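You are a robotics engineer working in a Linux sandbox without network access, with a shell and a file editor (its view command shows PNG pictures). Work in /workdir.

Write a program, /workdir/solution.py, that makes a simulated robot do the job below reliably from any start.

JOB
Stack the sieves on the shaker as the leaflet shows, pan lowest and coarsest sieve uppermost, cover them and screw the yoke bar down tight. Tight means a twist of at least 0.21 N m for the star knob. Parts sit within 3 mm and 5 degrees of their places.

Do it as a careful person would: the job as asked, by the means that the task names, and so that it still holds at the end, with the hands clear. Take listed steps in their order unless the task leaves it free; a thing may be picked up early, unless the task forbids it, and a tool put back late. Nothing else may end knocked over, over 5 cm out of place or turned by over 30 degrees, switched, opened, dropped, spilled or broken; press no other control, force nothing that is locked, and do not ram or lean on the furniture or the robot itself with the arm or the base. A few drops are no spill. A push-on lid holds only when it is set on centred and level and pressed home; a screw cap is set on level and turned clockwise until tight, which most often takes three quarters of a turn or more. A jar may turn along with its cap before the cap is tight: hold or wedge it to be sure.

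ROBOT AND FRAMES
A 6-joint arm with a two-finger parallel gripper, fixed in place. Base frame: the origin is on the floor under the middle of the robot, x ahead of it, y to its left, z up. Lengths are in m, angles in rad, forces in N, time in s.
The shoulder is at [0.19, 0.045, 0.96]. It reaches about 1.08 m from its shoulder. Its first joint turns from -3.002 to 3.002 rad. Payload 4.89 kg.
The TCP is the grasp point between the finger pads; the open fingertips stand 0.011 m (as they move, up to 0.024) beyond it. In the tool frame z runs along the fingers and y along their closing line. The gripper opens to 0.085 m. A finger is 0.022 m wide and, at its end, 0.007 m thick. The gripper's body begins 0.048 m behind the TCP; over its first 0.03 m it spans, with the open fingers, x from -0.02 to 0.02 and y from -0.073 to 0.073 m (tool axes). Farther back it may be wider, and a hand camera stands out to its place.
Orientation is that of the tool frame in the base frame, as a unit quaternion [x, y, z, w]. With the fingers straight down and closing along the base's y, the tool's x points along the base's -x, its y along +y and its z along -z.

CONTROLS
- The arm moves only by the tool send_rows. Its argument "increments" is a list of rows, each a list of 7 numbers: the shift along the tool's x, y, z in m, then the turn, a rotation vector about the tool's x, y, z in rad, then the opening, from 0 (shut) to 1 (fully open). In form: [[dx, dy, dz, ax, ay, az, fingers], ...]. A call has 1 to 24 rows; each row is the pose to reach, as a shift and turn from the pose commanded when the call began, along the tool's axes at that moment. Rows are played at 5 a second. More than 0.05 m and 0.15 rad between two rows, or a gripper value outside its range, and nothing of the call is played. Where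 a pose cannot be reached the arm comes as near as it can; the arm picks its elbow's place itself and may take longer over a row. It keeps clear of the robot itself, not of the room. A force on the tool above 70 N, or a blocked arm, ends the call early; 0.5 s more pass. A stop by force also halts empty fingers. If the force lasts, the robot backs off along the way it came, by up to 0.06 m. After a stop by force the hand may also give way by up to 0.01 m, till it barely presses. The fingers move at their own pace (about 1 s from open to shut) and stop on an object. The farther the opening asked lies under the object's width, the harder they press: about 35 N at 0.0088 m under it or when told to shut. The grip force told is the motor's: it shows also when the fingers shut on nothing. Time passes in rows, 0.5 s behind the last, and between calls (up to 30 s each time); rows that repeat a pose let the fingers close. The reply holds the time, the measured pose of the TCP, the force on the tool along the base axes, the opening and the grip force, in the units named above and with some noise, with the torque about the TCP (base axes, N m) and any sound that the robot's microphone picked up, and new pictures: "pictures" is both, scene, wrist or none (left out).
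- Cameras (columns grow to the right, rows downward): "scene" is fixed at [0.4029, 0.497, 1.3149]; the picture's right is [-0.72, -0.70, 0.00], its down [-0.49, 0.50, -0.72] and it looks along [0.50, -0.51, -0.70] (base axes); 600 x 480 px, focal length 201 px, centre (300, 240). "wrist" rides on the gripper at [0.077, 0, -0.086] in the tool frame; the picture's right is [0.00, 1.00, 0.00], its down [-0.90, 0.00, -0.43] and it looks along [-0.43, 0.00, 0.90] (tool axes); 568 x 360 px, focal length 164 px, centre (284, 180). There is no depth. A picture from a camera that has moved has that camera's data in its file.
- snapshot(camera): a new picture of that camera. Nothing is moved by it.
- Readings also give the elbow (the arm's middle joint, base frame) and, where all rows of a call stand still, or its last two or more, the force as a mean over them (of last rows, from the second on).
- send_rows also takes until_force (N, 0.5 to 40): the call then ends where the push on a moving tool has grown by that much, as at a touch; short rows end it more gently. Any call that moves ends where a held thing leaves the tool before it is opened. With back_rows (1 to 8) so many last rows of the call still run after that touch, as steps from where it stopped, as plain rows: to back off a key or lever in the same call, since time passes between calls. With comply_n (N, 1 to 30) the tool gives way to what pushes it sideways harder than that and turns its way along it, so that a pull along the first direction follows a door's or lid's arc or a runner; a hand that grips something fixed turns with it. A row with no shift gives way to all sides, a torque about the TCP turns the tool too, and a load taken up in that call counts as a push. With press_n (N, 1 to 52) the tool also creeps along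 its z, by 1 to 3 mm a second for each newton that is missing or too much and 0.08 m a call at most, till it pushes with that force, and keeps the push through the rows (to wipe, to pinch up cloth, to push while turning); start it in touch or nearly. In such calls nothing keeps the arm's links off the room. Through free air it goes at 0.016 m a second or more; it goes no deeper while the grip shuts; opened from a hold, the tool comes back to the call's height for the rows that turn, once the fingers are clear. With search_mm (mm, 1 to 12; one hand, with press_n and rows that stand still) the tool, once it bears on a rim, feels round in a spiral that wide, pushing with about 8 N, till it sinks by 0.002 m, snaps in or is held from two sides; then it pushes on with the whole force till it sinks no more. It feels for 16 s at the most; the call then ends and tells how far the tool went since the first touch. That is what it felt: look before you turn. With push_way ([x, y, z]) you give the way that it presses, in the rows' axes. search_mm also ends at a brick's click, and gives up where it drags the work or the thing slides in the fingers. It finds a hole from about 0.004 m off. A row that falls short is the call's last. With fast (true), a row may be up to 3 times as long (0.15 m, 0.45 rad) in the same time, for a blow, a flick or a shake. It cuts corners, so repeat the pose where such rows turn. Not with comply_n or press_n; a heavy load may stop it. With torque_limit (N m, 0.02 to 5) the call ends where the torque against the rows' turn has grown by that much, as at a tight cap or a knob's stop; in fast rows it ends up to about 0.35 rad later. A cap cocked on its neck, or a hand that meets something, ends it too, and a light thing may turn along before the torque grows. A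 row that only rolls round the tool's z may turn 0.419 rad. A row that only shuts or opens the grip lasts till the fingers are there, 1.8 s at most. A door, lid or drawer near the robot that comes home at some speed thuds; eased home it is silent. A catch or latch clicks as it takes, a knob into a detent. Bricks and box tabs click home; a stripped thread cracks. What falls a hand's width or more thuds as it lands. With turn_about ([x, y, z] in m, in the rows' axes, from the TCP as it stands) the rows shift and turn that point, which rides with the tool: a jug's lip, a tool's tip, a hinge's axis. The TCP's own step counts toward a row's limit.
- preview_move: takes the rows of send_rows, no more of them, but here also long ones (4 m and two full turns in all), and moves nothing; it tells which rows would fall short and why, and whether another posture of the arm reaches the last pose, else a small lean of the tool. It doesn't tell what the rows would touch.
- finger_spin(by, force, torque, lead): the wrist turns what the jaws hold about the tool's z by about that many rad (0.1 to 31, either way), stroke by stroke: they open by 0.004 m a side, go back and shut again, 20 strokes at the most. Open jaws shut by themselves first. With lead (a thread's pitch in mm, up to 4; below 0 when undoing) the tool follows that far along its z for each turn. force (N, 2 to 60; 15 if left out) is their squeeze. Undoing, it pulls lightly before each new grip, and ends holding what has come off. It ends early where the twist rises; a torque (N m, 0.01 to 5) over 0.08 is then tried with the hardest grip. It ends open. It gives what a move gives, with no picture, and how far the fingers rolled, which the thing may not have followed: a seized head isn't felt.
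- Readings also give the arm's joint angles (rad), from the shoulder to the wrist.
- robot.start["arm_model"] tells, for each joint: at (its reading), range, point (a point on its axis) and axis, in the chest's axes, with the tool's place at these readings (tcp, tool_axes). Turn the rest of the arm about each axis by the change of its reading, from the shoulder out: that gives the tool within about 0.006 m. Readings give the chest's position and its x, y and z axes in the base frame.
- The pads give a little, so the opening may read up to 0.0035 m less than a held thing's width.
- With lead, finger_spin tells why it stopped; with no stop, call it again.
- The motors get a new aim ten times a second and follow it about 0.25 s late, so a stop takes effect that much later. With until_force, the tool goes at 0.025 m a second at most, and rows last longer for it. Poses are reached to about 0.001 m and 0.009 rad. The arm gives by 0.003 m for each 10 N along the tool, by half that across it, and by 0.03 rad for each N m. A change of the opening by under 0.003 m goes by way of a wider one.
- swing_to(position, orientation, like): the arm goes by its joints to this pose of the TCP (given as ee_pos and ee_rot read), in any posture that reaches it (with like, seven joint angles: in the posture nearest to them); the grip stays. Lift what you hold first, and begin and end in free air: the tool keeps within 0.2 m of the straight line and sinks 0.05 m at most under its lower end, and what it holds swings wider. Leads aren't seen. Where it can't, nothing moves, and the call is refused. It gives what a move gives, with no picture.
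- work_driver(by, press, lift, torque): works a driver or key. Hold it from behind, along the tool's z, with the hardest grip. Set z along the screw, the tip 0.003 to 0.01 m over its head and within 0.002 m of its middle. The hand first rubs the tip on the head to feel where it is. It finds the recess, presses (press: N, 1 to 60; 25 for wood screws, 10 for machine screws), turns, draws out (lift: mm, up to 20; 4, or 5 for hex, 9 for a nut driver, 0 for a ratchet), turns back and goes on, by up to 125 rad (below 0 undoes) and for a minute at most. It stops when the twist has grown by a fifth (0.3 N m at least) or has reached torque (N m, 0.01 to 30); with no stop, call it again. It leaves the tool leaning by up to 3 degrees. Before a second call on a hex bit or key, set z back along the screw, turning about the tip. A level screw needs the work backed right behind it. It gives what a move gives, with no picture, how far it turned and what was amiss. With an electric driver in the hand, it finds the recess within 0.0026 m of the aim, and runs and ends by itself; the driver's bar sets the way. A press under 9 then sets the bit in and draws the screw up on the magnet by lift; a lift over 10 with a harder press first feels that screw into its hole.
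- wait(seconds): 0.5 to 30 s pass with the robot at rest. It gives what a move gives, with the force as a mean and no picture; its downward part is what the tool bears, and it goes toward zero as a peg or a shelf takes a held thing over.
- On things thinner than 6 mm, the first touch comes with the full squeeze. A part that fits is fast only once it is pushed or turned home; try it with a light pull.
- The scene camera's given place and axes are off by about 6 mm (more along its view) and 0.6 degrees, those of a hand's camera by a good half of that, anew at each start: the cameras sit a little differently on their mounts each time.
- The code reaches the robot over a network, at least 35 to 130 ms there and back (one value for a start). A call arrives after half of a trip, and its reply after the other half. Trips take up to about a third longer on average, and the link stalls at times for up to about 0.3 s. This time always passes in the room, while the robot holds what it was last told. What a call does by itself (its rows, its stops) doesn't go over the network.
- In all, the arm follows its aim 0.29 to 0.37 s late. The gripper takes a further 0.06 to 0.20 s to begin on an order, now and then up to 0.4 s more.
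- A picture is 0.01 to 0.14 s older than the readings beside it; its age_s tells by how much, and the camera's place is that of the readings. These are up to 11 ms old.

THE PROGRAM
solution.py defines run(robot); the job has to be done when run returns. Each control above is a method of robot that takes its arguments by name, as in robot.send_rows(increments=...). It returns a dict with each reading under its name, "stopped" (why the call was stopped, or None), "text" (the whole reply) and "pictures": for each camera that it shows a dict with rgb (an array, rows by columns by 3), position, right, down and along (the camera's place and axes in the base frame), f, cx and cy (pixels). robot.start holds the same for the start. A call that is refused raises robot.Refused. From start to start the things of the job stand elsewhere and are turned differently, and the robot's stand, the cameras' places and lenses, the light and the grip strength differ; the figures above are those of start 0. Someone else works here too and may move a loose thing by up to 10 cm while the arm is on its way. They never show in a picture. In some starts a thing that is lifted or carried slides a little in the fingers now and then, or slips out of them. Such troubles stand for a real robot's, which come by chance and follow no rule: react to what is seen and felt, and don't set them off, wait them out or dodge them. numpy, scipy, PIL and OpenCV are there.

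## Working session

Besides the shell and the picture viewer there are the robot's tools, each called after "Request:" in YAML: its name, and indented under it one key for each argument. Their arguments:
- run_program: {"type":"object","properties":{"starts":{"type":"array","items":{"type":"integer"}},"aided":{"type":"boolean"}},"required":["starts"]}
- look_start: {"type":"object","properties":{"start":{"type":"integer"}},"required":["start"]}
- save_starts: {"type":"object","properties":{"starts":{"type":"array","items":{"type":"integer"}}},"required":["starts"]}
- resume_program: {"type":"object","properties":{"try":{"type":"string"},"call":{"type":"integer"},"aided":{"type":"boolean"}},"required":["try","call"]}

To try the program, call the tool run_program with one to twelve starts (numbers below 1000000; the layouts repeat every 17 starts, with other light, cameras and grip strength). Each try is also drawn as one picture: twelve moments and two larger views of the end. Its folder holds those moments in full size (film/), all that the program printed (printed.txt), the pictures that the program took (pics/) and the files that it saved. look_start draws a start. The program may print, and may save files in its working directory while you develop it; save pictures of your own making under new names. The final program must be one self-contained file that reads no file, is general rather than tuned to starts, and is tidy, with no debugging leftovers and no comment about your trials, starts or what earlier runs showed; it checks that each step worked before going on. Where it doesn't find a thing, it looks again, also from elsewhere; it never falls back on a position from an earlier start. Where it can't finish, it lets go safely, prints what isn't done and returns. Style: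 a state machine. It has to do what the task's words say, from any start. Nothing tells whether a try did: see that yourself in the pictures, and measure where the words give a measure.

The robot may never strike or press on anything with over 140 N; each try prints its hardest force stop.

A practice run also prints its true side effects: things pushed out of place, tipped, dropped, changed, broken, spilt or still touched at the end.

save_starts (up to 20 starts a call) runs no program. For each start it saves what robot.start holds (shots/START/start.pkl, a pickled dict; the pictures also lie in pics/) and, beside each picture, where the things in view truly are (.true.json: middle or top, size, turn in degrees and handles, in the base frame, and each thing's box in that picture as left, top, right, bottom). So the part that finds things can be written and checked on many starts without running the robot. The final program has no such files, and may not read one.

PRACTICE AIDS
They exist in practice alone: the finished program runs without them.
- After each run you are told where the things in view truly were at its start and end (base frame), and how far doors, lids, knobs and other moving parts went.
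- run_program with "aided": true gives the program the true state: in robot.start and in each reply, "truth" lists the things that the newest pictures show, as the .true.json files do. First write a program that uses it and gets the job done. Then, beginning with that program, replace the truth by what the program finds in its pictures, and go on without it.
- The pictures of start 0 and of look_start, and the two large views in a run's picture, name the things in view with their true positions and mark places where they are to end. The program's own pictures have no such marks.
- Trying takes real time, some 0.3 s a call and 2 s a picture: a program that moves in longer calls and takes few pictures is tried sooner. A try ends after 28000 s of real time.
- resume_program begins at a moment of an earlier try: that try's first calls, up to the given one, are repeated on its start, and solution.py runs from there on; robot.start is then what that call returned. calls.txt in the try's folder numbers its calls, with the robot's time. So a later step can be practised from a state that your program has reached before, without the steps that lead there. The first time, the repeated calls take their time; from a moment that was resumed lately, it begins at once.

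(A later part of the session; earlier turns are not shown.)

```bash
cd /workdir && cat src/30_view.py src/40_site.py
```

```text
def brassiness(rgb):
    red, green, blue = np.moveaxis(rgb, -1, 0)
    return (np.minimum(red, 1.25 * green) - blue) / (red + green + blue + 0.15)


def tealness(rgb):
    red, green, blue = np.moveaxis(rgb, -1, 0)
    return (np.minimum(green, 1.1 * blue) - red - np.maximum(blue - 1.3 * green, 0)) / (red + green + blue + 0.3)


def brightness(rgb):
    return rgb.mean(axis=-1)


def fingertip_depth(opening):
    """How far the fingertips stand beyond the TCP."""
    return 0.024 - 0.013 * (opening / FULL_OPENING) ** 2


class Camera:
    """What is learnt about the wrist camera: how it sits on its mount, and the bench's grey."""

    def __init__(self):
        self.mount = np.zeros(6)
        self.grey = None


class View:
    """A wrist picture with colours relative to the bench's grey, and the tool pose it was taken at."""

    def __init__(self, picture, camera, tool_place, tool_axes, opening):
        self.camera = camera
        self.raw = picture["rgb"]
        if camera.grey is None:
            camera.grey = np.median(self.raw[40:190, 150:-150].reshape(-1, 3), axis=0)
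        self.given_place = np.array(picture["position"], float)
        self.given_axes = Rotation.from_matrix(
            np.stack([picture["right"], picture["down"], picture["along"]], axis=1)).as_matrix()
        self.focal = picture["f"]
        self.centre = np.array([picture["cx"], picture["cy"]]) - 0.5
        self.tool_place, self.tool_axes, self.opening = tool_place, tool_axes, opening
        self.refresh()

    def refresh(self):
        self.rgb = (self.raw / self.camera.grey).astype(np.float32)
        self.soft = np.sqrt(self.rgb + 0.05)
        self.place, self.axes = self.pose(self.camera.mount)
        self.free = self.free_of_hand()

    def pose(self, mount):
        return self.given_place + self.given_axes @ mount[:3], self.given_axes @ rotation(mount[3:])

    def project(self, points, mount=None):
        place, axes = (self.place, self.axes) if mount is None else self.pose(mount)
        local = (points - place) @ axes
        return self.centre + self.focal * local[..., :2] / np.maximum(local[..., 2:], 1e-3)

    def rays(self, pixels, mount=None):
        axes = self.axes if mount is None else self.pose(mount)[1]
        flat = (pixels - self.centre) / self.focal
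        return np.concatenate([flat, np.ones_like(flat[..., :1])], axis=-1) @ axes.T

    def on_level(self, pixels, z):
        rays = self.rays(np.asarray(pixels, float))
        return self.place + rays * (z - self.place[2]) / rays[..., 2:]

    def blank_out(self, mask, corners):
        """Clear the pixels of a mask that a convex solid covers."""
        depth = (corners - self.place) @ self.axes[:, 2] - 0.005
        crossings = [corners[i] + (corners[j] - corners[i]) * depth[i] / (depth[i] - depth[j])
                     for i in np.flatnonzero(depth > 0) for j in np.flatnonzero(depth <= 0)]
        if np.any(depth > 0):
            pixels = self.project(np.vstack([corners[depth > 0], *crossings]))
            cv2.fillConvexPoly(mask, cv2.convexHull(pixels.round().astype(np.int32)), 0)

    def free_of_hand(self):
        """1 where the picture is not covered by the gripper."""
        half, tip = self.opening / 2, fingertip_depth(self.opening)
        pad = [(0.011, half, tip), (0.011, half + 0.009, tip), (0.011, half, tip - 0.04),
               (0.011, half + 0.014, tip - 0.035)]
        links = [(0.018, half + 0.002, tip - 0.04), (0.014, half + 0.031, tip - 0.042),
                 (0.015, half * 0.4 + 0.056, -0.075), (0.018, 0.006, -0.075)]
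        body = [(0.02, 0.0, -0.066), (0.02, 0.03, -0.066), (0.036, 0.03, -0.09), (0.036, 0.0, -0.09)]
        free = np.ones(self.raw.shape[:2], np.uint8)
        for corners in (pad, links, body):
            for side in (1, -1):
                solid = np.array([(x * face, y * side, z) for x, y, z in corners for face in (1, -1)])
                self.blank_out(free, self.tool_place + solid @ self.tool_axes.T)
        return cv2.erode(free, np.ones((5, 5), np.uint8), borderType=cv2.BORDER_CONSTANT, borderValue=0)

    def sample(self, image, pixels):
        """Interpolated values of an image at a 2-D grid of pixel places."""
        return cv2.remap(image, pixels.astype(np.float32), None, cv2.INTER_LINEAR)

    def sees(self, pixels, mask=None):
        mask = self.free if mask is None else mask
        columns, rows = np.moveaxis(np.round(pixels).astype(int), -1, 0)
        return mask[np.clip(rows, 0, mask.shape[0] - 1), np.clip(columns, 0, mask.shape[1] - 1)] > 0


class Grid:
    """A level raster over the bench, onto which pictures are rectified."""

    def __init__(self, middle, half_size, cell):
        self.cell = cell
        count = int(half_size / cell)
        steps = np.arange(-count, count + 1) * cell
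        self.xs, self.ys = middle[0] + steps, middle[1] + steps

    def points(self, z):
        return np.stack(np.broadcast_arrays(self.xs[None, :], self.ys[:, None], z), axis=-1)

    def point(self, index, z):
        return np.array([self.xs[index[1]], self.ys[index[0]], z])

    def kernel_axes(self, half_size, yaw=0.0):
        """Coordinates along and across yaw of the cells of a filter kernel."""
        count = int(np.ceil(half_size / self.cell))
        steps = np.arange(-count, count + 1) * self.cell
        x, y = steps[None, :], steps[:, None]
        return x * np.cos(yaw) + y * np.sin(yaw), y * np.cos(yaw) - x * np.sin(yaw)


def mean_under(image, region):
    return cv2.filter2D(image.astype(np.float32), -1, (region / region.sum()).astype(np.float32),
                        borderType=cv2.BORDER_CONSTANT)


def peak(score):
    return np.unravel_index(np.argmax(score), score.shape)


def circle(radius, z, count=72):
    """Points on a level circle, and the outward normals."""
    angles = np.linspace(0, 2 * np.pi, count, endpoint=False)
    normals = np.stack([np.cos(angles), np.sin(angles), 0 * angles], axis=1)
    return normals * radius + UP * z, normals


def rectangle(size, z, counts, inset=0.85):
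    """Points on the sides of a level rectangle, and the outward normals."""
    points, normals = [], []
    for axis, count in enumerate(counts):
        for side in (1, -1):
            normal = np.eye(3)[1 - axis] * side
            along = np.outer(np.linspace(-inset, inset, count), np.eye(3)[axis]) * size[axis] / 2
            points.append(along + normal * size[1 - axis] / 2 + UP * z)
            normals.append(np.tile(normal, (count, 1)))
    return np.vstack(points), np.vstack(normals)


def trace(view, points, tangents, outward, image, kind, span):
    """Search across a projected contour for an edge or a dark line.

    Returns the pixels found, the outward normals in the picture and how marked each find is.
    """
    pixels = view.project(points)
    along = view.project(points + 1e-4 * tangents) - pixels
    normals = np.stack([along[:, 1], -along[:, 0]], axis=1)
    normals /= np.linalg.norm(normals, axis=1, keepdims=True) + 1e-12
    normals *= np.sign(np.sum(normals * (view.project(points + 1e-4 * outward) - pixels), axis=1))[:, None]
    offsets = np.arange(-span - 2, span + 2.01, 0.25)
    line = pixels[:, None] + normals[:, None] * offsets[None, :, None]
    profile = view.sample(image, line)
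    if kind == "dark line":
        response = gaussian_filter1d(profile, 3.5, axis=1, order=2) * 16
    else:
        response = gaussian_filter1d(profile, 2.0, axis=1, order=1) * 4
        if kind == "any edge":
            response = np.linalg.norm(np.atleast_3d(response), axis=2)
        elif kind == "falling edge":
            response = -response
    response, offsets = response[:, 7:-7], offsets[7:-7]
    best = 1 + np.argmax(response[:, 1:-1] * (1 - 0.3 * (offsets[1:-1] / span) ** 2), axis=1)
    before, top, after = (response[np.arange(len(best)), best + k] for k in (-1, 0, 1))
    found = offsets[best] + 0.125 * np.clip((before - after) / np.minimum(before - 2 * top + after, -1e-9), -2, 2)
    ends = line[:, [8, len(line[0]) // 2, -9]]
    return pixels + normals * found[:, None], normals, np.maximum(top, 0) * view.sees(ends).all(axis=1)


@dataclass
class Shaker:
    centre: np.ndarray
    yaw: float

    @property
    def axes(self):
        """Columns: along the rods, towards the back, up."""
        return rotation(UP * self.yaw)

    @property
    def front(self):
        return self.yaw - np.pi / 2

    def point(self, across, back, z):
        return at_height(self.centre + self.axes @ [across, back, 0.0], z)

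    def rod(self, side, z=ROD_TOP):
        return self.point(side * ROD_OFFSET, 0.0, z)

    def corners(self):
        return np.array([self.point(a * HOUSING[0] / 2, b * HOUSING[1] / 2, z)
                         for a in (1, -1) for b in (1, -1) for z in (BENCH_Z, HOUSING_Z)])


def spot_shaker(view, base):
    """Match the teal frame that shows round the shaker's plate; None if it is not in view."""
    grid = Grid(base + [0.55, 0.0, 0.0], 0.8, 0.004)
    pixels = view.project(grid.points(HOUSING_Z))
    teal = np.clip(view.sample(tealness(view.rgb), pixels), 0.0, 0.1) * view.sees(pixels)
    best_score, best = 0.04, None
    for yaw in np.radians(np.arange(0, 180, 3)):
        along, across = map(np.abs, grid.kernel_axes(0.15, yaw))

        def inside(size, margin=0.0):
            return (along < size[0] / 2 + margin) & (across < size[1] / 2 + margin)

        frame = inside(HOUSING) & ~inside(PLATE)
        score = mean_under(teal, frame) - mean_under(teal, inside(HOUSING, 0.02) & ~frame)
        index = peak(score)
        if score[index] > best_score:
            centre = grid.point(index, 0.0)
            facing = unit(yaw + np.pi / 2) @ (centre - base) > 0
            best_score, best = score[index], Shaker(centre, yaw if facing else yaw + np.pi)
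    return best


def bench_grey(views, shaker):
    """The colour that the bench has in the pictures."""
    points = np.array([[shaker.point(side * across, back, BENCH_Z) for across in np.linspace(0.14, 0.4, 20)
                        for side in (1, -1)] for back in np.linspace(-0.12, 0.08, 12)])
    return np.median(np.vstack([view.sample(view.raw, view.project(points))[view.sees(view.project(points))]
                                for view in views]), axis=0)


@dataclass
class Matches:
    """Picture features that two views have in common."""
    first: View
    second: View
    first_pixels: np.ndarray
    second_pixels: np.ndarray

    def misfit(self, mount):
        """Distance in pixels from the epipolar constraint."""
        (place_a, axes_a), (place_b, axes_b) = self.first.pose(mount), self.second.pose(mount)
        a, b = self.first.rays(self.first_pixels, mount), self.second.rays(self.second_pixels, mount)
        baseline = place_b - place_a
        slope = np.c_[(np.cross(b, baseline) @ axes_a)[:, :2], (np.cross(baseline, a) @ axes_b)[:, :2]]
        return self.first.focal * (np.cross(a, b) @ baseline) / np.linalg.norm(slope, axis=1)

    def points(self):
        """The features' places, and the sine of the angle at which their rays cross."""
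        a, b = self.first.rays(self.first_pixels), self.second.rays(self.second_pixels)
        normal = np.cross(a, b)
        square = np.sum(normal ** 2, axis=1) + 1e-12
        depth = np.sum(np.cross(self.second.place - self.first.place, b) * normal, axis=1) / square
        sine = np.sqrt(square) / np.linalg.norm(a, axis=1) / np.linalg.norm(b, axis=1)
        return self.first.place + a * depth[:, None], sine


def match_features(views):
    sift = cv2.SIFT_create(contrastThreshold=0.015, enable_precise_upscale=True)
    features = []
    for view in views:
        grey = np.clip(brightness(view.rgb) * 120, 0, 255).astype(np.uint8)
        keys, descriptions = sift.detectAndCompute(grey, cv2.erode(view.free, np.ones((11, 11), np.uint8)))
        small = [i for i, key in enumerate(keys) if key.size < 8]
        if len(small) > 10:
            features.append((view, np.array([keys[i].pt for i in small]), descriptions[small]))
    found = []
    for i, (first, first_pixels, first_descriptions) in enumerate(features):
        for second, second_pixels, second_descriptions in features[:i]:
            pairs = np.array([(a.queryIdx, a.trainIdx)
                              for a, b in cv2.BFMatcher().knnMatch(first_descriptions, second_descriptions, k=2)
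                              if a.distance < 0.72 * b.distance], int).reshape(-1, 2)
            matches = Matches(first, second, first_pixels[pairs[:, 0]], second_pixels[pairs[:, 1]])
            heights = matches.points()[0][:, 2] - BENCH_Z
            good = (np.abs(matches.misfit(first.camera.mount)) < 6) & (heights > -0.05) & (heights < 0.32)
            if good.any():
                found.append(Matches(first, second, matches.first_pixels[good], matches.second_pixels[good]))
    return found


def calibrate(views, matches, shaker):
    """Fit the camera's mounting error and the shaker's pose to all views together.

    Returns the shaker and the share of its contours that the pictures bear out.
    """
    camera = views[0].camera
    contours = [(*rectangle(PLATE, PLATE_Z, (30, 20)), tealness, "rising edge", 0.012),
                (*circle(RING_RADIUS, RING_Z, 60), brightness, "dark line", 0.03)]
    expected_error = np.r_[[0.004] * 3, [0.007] * 3]

    def feature_misfit(mount):
        return np.concatenate([0.3 * mount / expected_error] + [m.misfit(mount) for m in matches])

    def placed(points, pose):
        return points @ rotation(UP * pose[2]).T + [pose[0], pose[1], 0.0]

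    def contour_misfit(state):
        return np.concatenate([np.sum((view.project(placed(points, state[6:]), state[:6]) - pixels) * normals, axis=1)
                               for view, points, pixels, normals in traces])

    def adopt(mount):
        camera.mount = mount
        for view in views:
            view.refresh()

    adopt(least_squares(feature_misfit, camera.mount, loss="soft_l1", f_scale=0.3, x_scale=0.001).x)
    state = np.r_[camera.mount, shaker.centre[:2], shaker.yaw]
    for span in (5.0, 3.0, 1.5):
        traces = []
        for view in views:
            for points, normals, channel, kind, faintest in contours:
                outward = normals @ rotation(UP * state[8]).T
                pixels, across, strength = trace(view, placed(points, state[6:]), np.cross(UP, outward), outward,
                                                 channel(view.rgb), kind, span)
                steep = np.linalg.norm((view.place - shaker.centre)[:2]) < 0.7 * (view.place[2] - PLATE_Z)
                good = (strength > faintest) & steep
                traces.append((view, points[good], pixels[good], across[good]))
        state = least_squares(lambda s: np.r_[feature_misfit(s[:6]), contour_misfit(s)], state,
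                              loss="cauchy", f_scale=0.4, x_scale=0.001).x
        adopt(state[:6])
    misfit = np.abs(contour_misfit(state))
    return Shaker(np.array([state[6], state[7], 0.0]), state[8]), np.sum(misfit < 0.6) / max(len(misfit), 300)




@dataclass
class Leaflet:
    """The leaflet's stand: the middle of its front foot, its yaw and half the width it may have."""
    foot: np.ndarray
    yaw: float
    half_width: float

    def corners(self):
        slope = [0.0, LEAFLET_HEIGHT * np.tan(LEAFLET_LEAN), LEAFLET_HEIGHT]
        section = np.array([[0.0, 0.0, 0.0], slope, [0.0, LEAFLET_DEPTH, 0.0]])
        solid = np.vstack([section + [side * self.half_width, 0.0, 0.0] for side in (1, -1)])
        return self.foot + solid @ rotation(UP * self.yaw).T

    def distance(self, points):
        across, back, up = np.moveaxis((points - self.foot) @ rotation(UP * self.yaw), -1, 0)
        face = up * np.sin(LEAFLET_LEAN) - back * np.cos(LEAFLET_LEAN)
        section = np.maximum.reduce([face, up - LEAFLET_HEIGHT, back - LEAFLET_DEPTH])
        return beyond(section, np.abs(across) - self.half_width)


def find_leaflet(matches, shaker):
    """Fit the leaning sheet behind the shaker to the matched features; None if too few lie on it."""
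    points = []
    for pair in matches:
        places, sines = pair.points()
        points.append(places[(np.abs(pair.misfit(pair.first.camera.mount)) < 0.8) & (sines > 0.15)])
    points = np.vstack(points) - at_height(shaker.centre, BENCH_Z)
    points = points[(points[:, 2] > 0.02) & (np.linalg.norm(points, axis=1) < 0.7)]
    best = (14, None, None, None)
    for yaw in shaker.yaw + np.radians(np.arange(-40, 40.1, 0.5)):
        across, back, up = (points @ rotation(UP * yaw)).T
        back = back - up * np.tan(LEAFLET_LEAN)
        on_sheet = np.abs(back - np.arange(0.05, 0.45, 0.002)[:, None]) < 0.003
        chosen = on_sheet[np.argmax(on_sheet.sum(axis=1))]
        if chosen.sum() > best[0]:
            best = (chosen.sum(), yaw, np.sort(across[chosen]), np.median(back[chosen]))
    _, yaw, across, back = best
    if yaw is None:
        return None
    across = across[np.abs(across - np.median(across)) < 0.9 * LEAFLET_WIDTH]
    left, right = across[1], across[-2]
    foot = at_height(shaker.centre + rotation(UP * yaw) @ [(left + right) / 2, back, 0.0], BENCH_Z)
    return Leaflet(foot, yaw, max(LEAFLET_WIDTH - (right - left) / 2, (right - left) / 2))
```

```bash
cd /workdir && cat src/50_parts.py src/60_plan.py
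```

```text
@dataclass
class Outline:
    """Points on a part's edges with their tangents; those that are one-sided show only towards the camera."""
    points: np.ndarray
    tangents: np.ndarray
    outward: np.ndarray
    one_sided: np.ndarray

    @staticmethod
    def of(*edges):
        points, outward = (np.vstack([edge[i] for edge in edges]) for i in (0, 1))
        one_sided = np.concatenate([np.full(len(edge[0]), len(edge) > 2) for edge in edges])
        return Outline(points, np.cross(UP, outward), outward, one_sided)

    def seen_from(self, view, pose):
        place, axes = pose
        points = place + self.points @ axes.T
        sight = view.place - points
        facing = np.sum(sight * (self.outward @ axes.T), axis=1) > 0.25 * np.linalg.norm(sight, axis=1)
        keep = facing | ~self.one_sided
        return Outline(self.points[keep], self.tangents[keep], self.outward[keep], self.one_sided[keep])


@dataclass(eq=False)
class Shape:
    """A kind of part. Its frame has the origin in the middle of its foot and z up."""
    radius: float
    height: float
    grip: np.ndarray
    width: float
    approach_width: float
    outline: Outline
    length: float = 0.0


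def yoke_hole(side):
    points, outward = circle(0.0047, 0.016, 24)
    return points + [side * ROD_OFFSET, 0.0, 0.0], outward


SIEVE = Shape(0.042, 0.033, np.array([0.0, 0.040, 0.039]), 0.0047, 0.030, Outline.of(
    circle(0.0415, 0.033, 90), circle(0.0385, 0.033, 90), (*circle(0.0415, 0.020, 90), "near side"),
    (*circle(0.0415, 0.012, 60), "near side")))
COVER = Shape(0.042, 0.031, np.array([0.0, 0.0, 0.035]), 0.0315, 0.055, Outline.of(
    circle(0.042, 0.009, 120), (*circle(0.016, 0.009, 48), "near side")))
YOKE = Shape(0.012, 0.016, np.array([0.0, 0.0, 0.027]), 0.024, 0.048, Outline.of(
    rectangle((0.156, 0.024), 0.016, (30, 10)), yoke_hole(1), yoke_hole(-1)), length=0.156)
KNOB = Shape(0.016, 0.018, np.array([0.0, 0.0, 0.027]), 0.0315, 0.052, Outline.of(
    circle(0.007, 0.018, 36), circle(0.004, 0.018, 24)))


# The sieves from the finest to the coarsest, with the colours of their bands.
BAND_COLOURS = {"dust sieve": (0.28, 0.32, 0.55), "sand sieve": (0.30, 0.50, 0.29),
                "grit sieve": (0.90, 0.71, 0.21), "gravel sieve": (0.68, 0.30, 0.26)}
SIEVE_NAMES = ["pan", *BAND_COLOURS]
SIEVE_PITCH, SKIRT = 0.025, 0.008


@dataclass(eq=False)
class Part:
    """A part as it was last seen."""
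    shape: Shape
    place: np.ndarray
    axes: np.ndarray
    score: float = 0.0
    name: str = ""

    @property
    def pose(self):
        return self.place, self.axes

    def distance(self, points):
        along, across, up = np.moveaxis((points - self.place) @ self.axes, -1, 0)
        shape = self.shape
        along = np.maximum(np.abs(along) - max(shape.length / 2 - shape.radius, 0.0), 0.0)
        return beyond(np.hypot(along, across) - shape.radius, np.abs(up - shape.height / 2) - shape.height / 2)


class Mosaic:
    """Views blended on a level raster, leaving out whatever the given solids hide."""

    def __init__(self, views, grid, solids):
        self.grid, self.views, self.masks = grid, views, []
        for view in views:
            mask = view.free.copy()
            for corners in solids:
                view.blank_out(mask, corners)
            self.masks.append(mask)

    def at(self, height):
        """Colours at a height over the bench, and where they are known."""
        points, total, weights = self.grid.points(BENCH_Z + height), 0.0, 1e-9
        for view, mask in zip(self.views, self.masks):
            pixels, sight = view.project(points), view.place - points
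            weight = view.sees(pixels, mask) * sight[..., 2] ** 3 / np.linalg.norm(sight, axis=-1) ** 5
            total, weights = total + view.sample(view.rgb, pixels) * weight[..., None], weights + weight
        return (total / weights[..., None]).astype(np.float32), weights > 0.3

    def ring_means(self, image, known, inner, outer, sectors):
        """Means over the sectors of a ring round each cell, sorted; unknown sectors take the whole ring's mean."""
        x, y = self.grid.kernel_axes(outer)
        ring = (np.hypot(x, y) >= inner) & (np.hypot(x, y) <= outer)
        sector = np.floor((np.arctan2(y, x) / (2 * np.pi) + 0.51) * sectors) % sectors
        sums = np.array([mean_under(image * known, ring & (sector == k)) for k in range(sectors)])
        shares = np.array([mean_under(known, ring & (sector == k)) for k in range(sectors)])
        whole = sums.mean(axis=0) / np.maximum(shares.mean(axis=0), 0.6)
        return np.sort(np.where(shares > 0.5, sums / np.maximum(shares, 0.5), whole), axis=0)

    def sieve_score(self):
        rgb, known = self.at(SIEVE.height)
        brass = np.clip(brassiness(rgb), 0.0, 0.25) / 0.25
        rim = self.ring_means(brass, known, 0.0365, 0.0415, 12)
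        round_it = self.ring_means(brass, known, 0.0445, 0.050, 12)
        return rim[:6].mean(axis=0) - round_it[:9].mean(axis=0), None

    def cover_score(self):
        rgb, known = self.at(0.009)
        brass = np.clip(brassiness(rgb), 0.0, 0.25) / 0.25
        disc = np.minimum(*(self.ring_means(brass, known, inner, inner + 0.008, 12)[3:9].mean(axis=0)
                            for inner in (0.021, 0.032)))
        round_it = self.ring_means(brass, known, 0.044, 0.050, 12)[:9].mean(axis=0)
        rgb, known = self.at(COVER.height)
        handle = self.ring_means(np.clip(brassiness(rgb) / 0.25, 0.0, 1.0), known, 0.0, 0.013, 1)[0]
        return (disc - round_it - handle) * known, None

    def knob_score(self):
        rgb, known = self.at(KNOB.height)
        light, brass = brightness(rgb), np.clip(brassiness(rgb), 0.0, 0.2) / 0.2
        body = self.ring_means(light, known, 0.009, 0.014, 6)[-2]
        bench = self.ring_means(light, known, 0.022, 0.030, 8)[2]
        insert = self.ring_means(brass, known, 0.003, 0.007, 1)[0] - self.ring_means(brass, known, 0.01, 0.015, 1)[0]
        return np.sqrt(np.clip(1.0 - body / (bench + 0.05), 0.0, 0.5) * 2 * np.clip(insert, 0.0, 1.0)) * known, None

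    def yoke_score(self):
        rgb, known = self.at(YOKE.height)
        light, grid = brightness(rgb), self.grid
        face = self.ring_means(light, known, 0.0065, 0.0105, 6)[0]
        hole = self.ring_means(light, known, 0.0, 0.0035, 1)[0]
        plain = np.clip(2.0 - 12 * np.abs(self.ring_means(brassiness(rgb), known, 0.0, 0.0105, 1)[0]), 0.0, 1.0)
        holes = (np.clip(1.0 - hole / (face + 0.03), 0.0, 0.4) / 0.4 * plain * known * (face > 0.4)).astype(np.float32)
        steps = [np.diff(np.log(light + 0.1), axis=axis, prepend=0) * known for axis in (1, 0)]
        best, yaws = np.zeros_like(holes), np.zeros_like(holes)
        for yaw in np.radians(np.arange(0, 180, 1.5)):
            shift = unit(yaw)[:2] * ROD_OFFSET / grid.cell
            first, second = (cv2.warpAffine(holes, np.c_[np.eye(2), side * shift], holes.shape[::-1])
                             for side in (1, -1))
            score = np.sqrt(first * second)
            if score.max() > 0.2:
                along, across = map(np.abs, grid.kernel_axes(0.08, yaw))
                edges = np.clip(np.abs(steps[1] * np.cos(yaw) - steps[0] * np.sin(yaw)) / 0.06, 0.0, 1.0)
                sides = mean_under(edges, (along < 0.075) & (np.abs(across - 0.012) < 0.002))
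                middle = mean_under(edges, (along < 0.052) & (across < 0.007))
                score = np.sqrt(score * np.clip(1.3 * (sides - middle), 0.0, 1.0))
                yaws[score > best] = yaw
                best = np.maximum(best, score)
        return best, yaws

    def find(self, shape, count, least):
        """The best matches of a shape standing on the bench."""
        score, yaws = {SIEVE: self.sieve_score, COVER: self.cover_score, KNOB: self.knob_score,
                       YOKE: self.yoke_score}[shape]()
        found, points = [], self.grid.points(BENCH_Z)
        while len(found) < count and score.max() > least:
            index = peak(score)
            yaw = 0.0 if yaws is None else yaws[index]
            found.append(Part(shape, points[index], rotation(UP * yaw), score[index]))
            score[np.linalg.norm(points - points[index], axis=-1) < max(1.7 * shape.radius, shape.length / 2)] = 0.0
        return found


def moved(pose, twists, pivot):
    """Poses reached by shifts and turns (rows of six numbers, base axes) about a pivot."""
    turns = rotation(twists[..., 3:])
    return pivot + turns @ (pose[0] - pivot) + twists[..., :3], turns @ pose[1]


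def edge_support(view, outline, pose, places, axes):
    """How well the outline lies on the picture's edges, for many poses near the given one."""
    points = pose[0] + outline.points @ pose[1].T
    along = view.project(points + 1e-4 * outline.tangents @ pose[1].T) - view.project(points)
    normals = 0.9 * along[:, ::-1] * [1, -1] / np.linalg.norm(along, axis=1, keepdims=True)
    support = []
    for first in range(0, len(places), 2000):
        chunk = slice(first, first + 2000)
        pixels = view.project(places[chunk, None] + outline.points @ np.swapaxes(axes[chunk], 1, 2))
        step = view.sample(view.soft, pixels + normals) - view.sample(view.soft, pixels - normals)
        support.append(np.sum(np.minimum(np.linalg.norm(step, axis=2) / 0.15, 1.0) * view.sees(pixels), axis=1))
    return np.concatenate(support)


def fit_pose(views, shape, pose, freedoms, pivot=None):
    """Move a pose so that the shape's edges match the views.

    Each freedom is a twist, the farthest that the pose may have moved that way, and the number of steps in
    which it is searched to either side. Returns the pose and the share of the edges that bear it out.
    """
    pivot = pose[0] if pivot is None else pivot
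    twists = np.array([twist for twist, _ in freedoms])
    outlines = [shape.outline.seen_from(view, pose) for view in views]
    trials = np.stack(np.meshgrid(*[np.arange(-steps, steps + 1) / max(steps, 1) for _, steps in freedoms]), axis=-1)
    trials = trials.reshape(-1, len(freedoms))
    support = sum(edge_support(view, outline, pose, *moved(pose, trials @ twists, pivot))
                  for view, outline in zip(views, outlines))
    amounts = trials[np.argmax(support * (1 - 0.03 * np.sum(trials ** 2, axis=1)))]

    def misfit(candidate):
        place, axes = moved(pose, candidate @ twists, pivot)
        return np.concatenate([np.sum((view.project(place + points @ axes.T) - pixels) * normals, axis=1)
                               for view, points, pixels, normals in traces])

    for span in (1.5, 1.25, 1.0):
        place, axes = moved(pose, amounts @ twists, pivot)
        traces, visible = [], 0
        for view, outline in zip(views, outlines):
            points = place + outline.points @ axes.T
            pixels, normals, strength = trace(view, points, outline.tangents @ axes.T, outline.outward @ axes.T,
                                              view.soft, "any edge", span)
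            good = (strength > 0.025) & (np.linalg.norm(pixels - view.project(points), axis=1) < span - 0.15)
            traces.append((view, outline.points[good], pixels[good], normals[good]))
            visible += view.sees(view.project(points)).sum()
        amounts = least_squares(lambda a: np.r_[misfit(a), 0.3 * a], amounts, loss="soft_l1", f_scale=0.25).x
    return moved(pose, amounts @ twists, pivot), np.sum(np.abs(misfit(amounts)) < 0.6) / max(visible, 40)


def slide(direction, reach, steps=0):
    return np.r_[direction * reach, np.zeros(3)], steps


def swivel(axis, reach, steps=0):
    return np.r_[np.zeros(3), axis * reach], steps


def fit_level(views, part, reach=0.007):
    """Refine the pose of a part that stands level at a known height."""
    freedoms = [slide(axis, reach, 10) for axis in np.eye(3)[:2]]
    if part.shape.length:
        freedoms.append(swivel(UP, 0.05, 5))
    (part.place, part.axes), part.score = fit_pose(views, part.shape, part.pose, freedoms)
    return part


def fit_in_hand(view, shape, pose, far=True):
    """Refine the pose of a held part, which can slide and pivot only between the pads."""
    across, closing, along = view.tool_axes.T
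    steps = (12, 10) if far else (3, 2)
    freedoms = [slide(across, 0.0008 * steps[0], steps[0]), slide(along, 0.0008 * steps[0], steps[0]),
                swivel(closing, 0.03 * steps[1], steps[1]), slide(closing, 0.0005)]
    return fit_pose([view], shape, pose, freedoms, view.tool_place)


def sieve_likeness(views, pose):
    """How much a sieve looks like each of the stack: the pan has a brass floor, the others a coloured band."""
    steepest = max(views, key=lambda view: view.sees(view.project(pose[0])) * (
        (view.place - pose[0]) @ pose[1][:, 2] / np.linalg.norm(view.place - pose[0])))
    floor = steepest.project(pose[0] + np.vstack([circle(r, 0.012, 16)[0] for r in (0.005, 0.012)]) @ pose[1].T)
    solid = np.mean(brassiness(steepest.sample(steepest.rgb, floor[None])[0]) > 0.12)
    colours = band_colours(views, pose)
    hues = np.array([(1.0, 1.0, 1.0), *BAND_COLOURS.values()])
    gaps = np.linalg.norm((colours / colours.sum(axis=1, keepdims=True))[:, None]
                          - hues / hues.sum(axis=1, keepdims=True), axis=2)
    votes = np.bincount(np.argmin(gaps, axis=1), minlength=len(hues))[1:]
    return np.r_[solid, (1.0 - solid) * votes / (votes.sum() + 0.1 * len(colours))]


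def band_colours(views, pose):
    """Colours on a sieve's band, from the places at which the band shows broadest."""
    outward = circle(1.0, 0.0, 90)[1] @ pose[1].T
    colours, breadths = [], []
    for view in views:
        low, middle, high = (pose[0] + outward * 0.0415 + pose[1][:, 2] * z for z in (0.020, 0.026, 0.032))
        along = view.project(middle + 1e-4 * np.cross(pose[1][:, 2], outward)) - view.project(middle)
        rise = view.project(high) - view.project(low)
        breadth = np.abs(rise[:, 0] * along[:, 1] - rise[:, 1] * along[:, 0]) / np.linalg.norm(along, axis=1)
        pixels = view.project(middle)
        breadths.append(breadth * view.sees(pixels) * (np.sum((view.place - middle) * outward, axis=1) > 0))
        colours.append(view.sample(view.rgb, pixels[None])[0])
    colours, breadths = np.vstack(colours), np.concatenate(breadths)
    return colours[breadths >= 0.55 * breadths.max()] + 0.01


def hand_spheres(opening):
    """Spheres (x, y, z, radius) round the gripper and its camera, in the tool frame."""
    half, tip = opening / 2, fingertip_depth(opening)
    spheres = [(0.0, 0.0, z, 0.04) for z in (-0.105, -0.14, -0.175, -0.21)]
    spheres += [(0.083, 0.0, -0.10, 0.03), (0.05, 0.0, -0.12, 0.025)]
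    for side in (1, -1):
        spheres += [(x, side * (half + 0.004), tip - back, 0.006) for x in (-0.006, 0.006) for back in (0.005, 0.018)]
        spheres += [(0.0, side * (half + 0.014), tip - 0.045, 0.018), (0.0, side * (0.4 * half + 0.038), -0.07, 0.02)]
    return np.array(spheres)


def part_spheres(shape, pose):
    """Spheres that outline a part."""
    if shape.length:
        radius = 0.01
        points = np.outer(np.linspace(-0.07, 0.07, 9), [1.0, 0.0, 0.0]) + UP * radius
    else:
        radius = 0.006
        points = np.vstack([circle(shape.radius - radius, z, 16)[0] for z in (radius, shape.height - radius)])
    return np.c_[pose[0] + points @ pose[1].T, np.full(len(points), radius)]


def compose(outer, inner):
    return outer[0] + outer[1] @ inner[0], outer[1] @ inner[1]


def inverse(pose):
    return -pose[0] @ pose[1], pose[1].T


def raised(pose, height):
    return pose[0] + UP * height, pose[1]


def turning_cost(axes, near):
    """Favours tool axes like the given ones, if any are given."""
    return 0.0 if near is None else 2.0 * np.linalg.norm(axes - near)


@dataclass
class Site:
    """What stands on the bench, and ways of the arm between it."""
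    kinematics: Kinematics
    shaker: Shaker
    leaflet: Leaflet
    loose: list = field(default_factory=list)
    fitted: list = field(default_factory=list)

    def solids(self):
        """Corners of the solids that may hide the bench."""
        stack = [part_spheres(part.shape, part.pose)[:, :3] for part in self.fitted]
        return [self.leaflet.corners(), self.shaker.corners(), *([np.vstack(stack)] if stack else [])]

    def distance(self, points, ignore=()):
        across, back, z = np.moveaxis((points - self.shaker.centre) @ self.shaker.axes, -1, 0)
        gaps = [beyond(np.abs(across) - HOUSING[0] / 2, np.abs(back) - HOUSING[1] / 2, z - PLATE_Z - 0.004),
                beyond(np.hypot(np.abs(across) - ROD_OFFSET, back) - 0.008, z - ROD_TOP),
                self.leaflet.distance(points)]
        return np.min(gaps + [part.distance(points) for part in self.loose + self.fitted if part not in ignore], axis=0)

    def clearance(self, places, axes, spheres, ignore=()):
        """For each tool pose, the least gap between the arm and the room; -1 where it is out of reach."""
        (wrist, knuckle, end, elbow), _, _ = self.kinematics.solve(places, axes)
        links = [wrist, (wrist + knuckle) / 2, knuckle, (knuckle + end) / 2, end]
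        links += [end + share * (elbow - end) for share in np.linspace(0.15, 1.0, 7)]
        points = np.concatenate([places[:, None] + spheres[:, :3] @ np.swapaxes(axes, 1, 2), np.stack(links, 1)], 1)
        radii = np.r_[spheres[:, 3], np.full(len(links), 0.052)]
        over_bench = np.where(radii > 0.015, points[..., 2] - BENCH_Z, 1.0)
        gaps = np.minimum(self.distance(points, ignore), over_bench) - radii
        return np.where(self.kinematics.reachable(places, axes), gaps.min(axis=1), -1.0)

    def best_pose(self, poses, costs, opening, rise, ignore=(), least=0.004):
        """The tool pose that can be reached from above with most room and least cost; None if none has room."""
        places, axes = (np.array([pose[i] for pose in poses]) for i in (0, 1))
        gaps = np.min([self.clearance(places + UP * height, axes, hand_spheres(opening), ignore)
                       for height in np.linspace(0.0, rise, 4)], axis=0)
        _, spare, roll = self.kinematics.solve(places + UP * rise, axes)
        merit = (np.minimum(gaps, 0.03) / 0.03 + 0.5 * np.minimum(spare, 0.04) / 0.04 - 0.02 * roll ** 2
                 - np.asarray(costs) - 100 * (gaps < least))
        return poses[np.argmax(merit)] if gaps.max() >= least else None

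    def grasp_pose(self, part, upright_only=False, near=None):
        """A tool pose at which to shut the fingers on a part; the hand leans only where it must."""
        shape, poses, costs = part.shape, [], []
        yaws = (0.0, np.pi) if shape.length else np.radians(np.arange(0, 360, 10))
        pitches = (0,) if upright_only else (0, 10, -10, 20, -20, 30, -30)
        rolls = (0, 6, -6, 12, -12) if shape.length and not upright_only else (0,)
        for yaw, pitch, roll in itertools.product(yaws, np.radians(pitches), np.radians(rolls)):
            upright = hand_down(yaw)
            place = upright @ (shape.grip * [1.0, 1.0, -1.0]) + UP * (0.005 * abs(pitch) + 0.02 * abs(roll))
            poses.append(compose(part.pose, (place, upright @ rotation([roll, pitch, 0.0]))))
            costs.append(1.5 * bool(pitch or roll) + abs(pitch) + 3 * abs(roll) + turning_cost(poses[-1][1], near))
        return self.best_pose(poses, costs, shape.approach_width, HOVER, [part])

    def free_spot(self, part, grip):
        """The pose of a held part on the bench nearby, where the upright hand can take it again."""
        yaw = np.arctan2(part.axes[1, 0], part.axes[0, 0])
        spots = np.array([self.shaker.point(across, back, BENCH_Z) for across in np.arange(-0.44, 0.45, 0.02)
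                          for back in np.arange(-0.14, 0.11, 0.02)])
        outline = part_spheres(part.shape, (np.zeros(3), rotation(UP * yaw)))
        room = np.min(self.distance(spots[:, None] + outline[:, :3], [part]) - outline[:, 3], axis=1)
        near = np.linalg.norm((spots - self.kinematics.base)[:, :2], axis=1) < 0.84
        spots, room = spots[near & (room > 0.025)], room[near & (room > 0.025)]
        for spot in spots[np.argsort(np.linalg.norm(spots - part.place, axis=1) - 3 * np.minimum(room, 0.05))]:
            trial = Part(part.shape, spot, rotation(UP * yaw))
            tool = compose(trial.pose, inverse(grip))
            if (self.best_pose([tool], [0.0], part.shape.approach_width, HOVER, [part], 0.012)
                    and self.grasp_pose(trial, upright_only=True)):
                return trial.pose
        return None

    def detours(self, start, goal, laden):
        """Lists of places to pass on the way, the better ones first. A load is kept low for as long as it can be."""
        if laden:
            away = at_height(start - goal, 0.0)
            sides = [[]] + [[self.shaker.point(across, back, start[2])]
                            for back in (-0.14, 0.0) for across in (0.24, -0.24)]
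            if goal[2] > start[2] + 0.01:
                for distance, side in itertools.product((0.14, 0.19), sides):
                    for direction in (away / (np.linalg.norm(away) + 1e-9), unit(self.shaker.front)):
                        foot = at_height(goal + distance * direction, start[2])
                        yield side + [foot, at_height(foot, goal[2])]
            else:
                for side in sides:
                    yield side + [at_height(goal, start[2])]
        yield []
        for z in (BENCH_Z + 0.16, TRAVEL_Z, TRAVEL_Z + 0.06):
            z = max(z, start[2], goal[2])
            yield [at_height(start, z), at_height(goal, z)]
            yield [at_height(start, z), self.shaker.point(0.0, -0.15, z), at_height(goal, z)]

    def route(self, start, goal, spheres, laden=False, ignore=()):
        """Tool poses along a way that keeps clear of everything known; None if there is none."""
        ends = self.clearance(*(np.array([start[i], goal[i]]) for i in (0, 1)), spheres, ignore)
        wanted, best = min(0.025, ends.min() - 0.001), (min(0.003, ends[0] - 0.001), None)
        for stops in self.detours(start[0], goal[0], laden):
            for turning_leg in range(len(stops) + 1):
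                turned = [goal[1] if i >= turning_leg else start[1] for i in range(len(stops))]
                poses = [start, *((self.kinematics.within_reach(*stop), stop[1]) for stop in zip(stops, turned)), goal]
                legs = [self.kinematics.between(a, b, 0.012) for a, b in zip(poses, poses[1:])]
                gap = self.clearance(*map(np.concatenate, zip(*legs)), spheres, ignore).min()
                if gap > best[0]:
                    best = (gap, poses)
                if best[0] >= wanted and best[1]:
                    break
            else:
                continue
            break
        if best[1] is None:
            return None
        legs = [self.kinematics.between(a, b, 0.03 if laden else 0.04) for a, b in zip(best[1], best[1][1:])]
        return tuple(map(np.concatenate, zip(*legs)))
```

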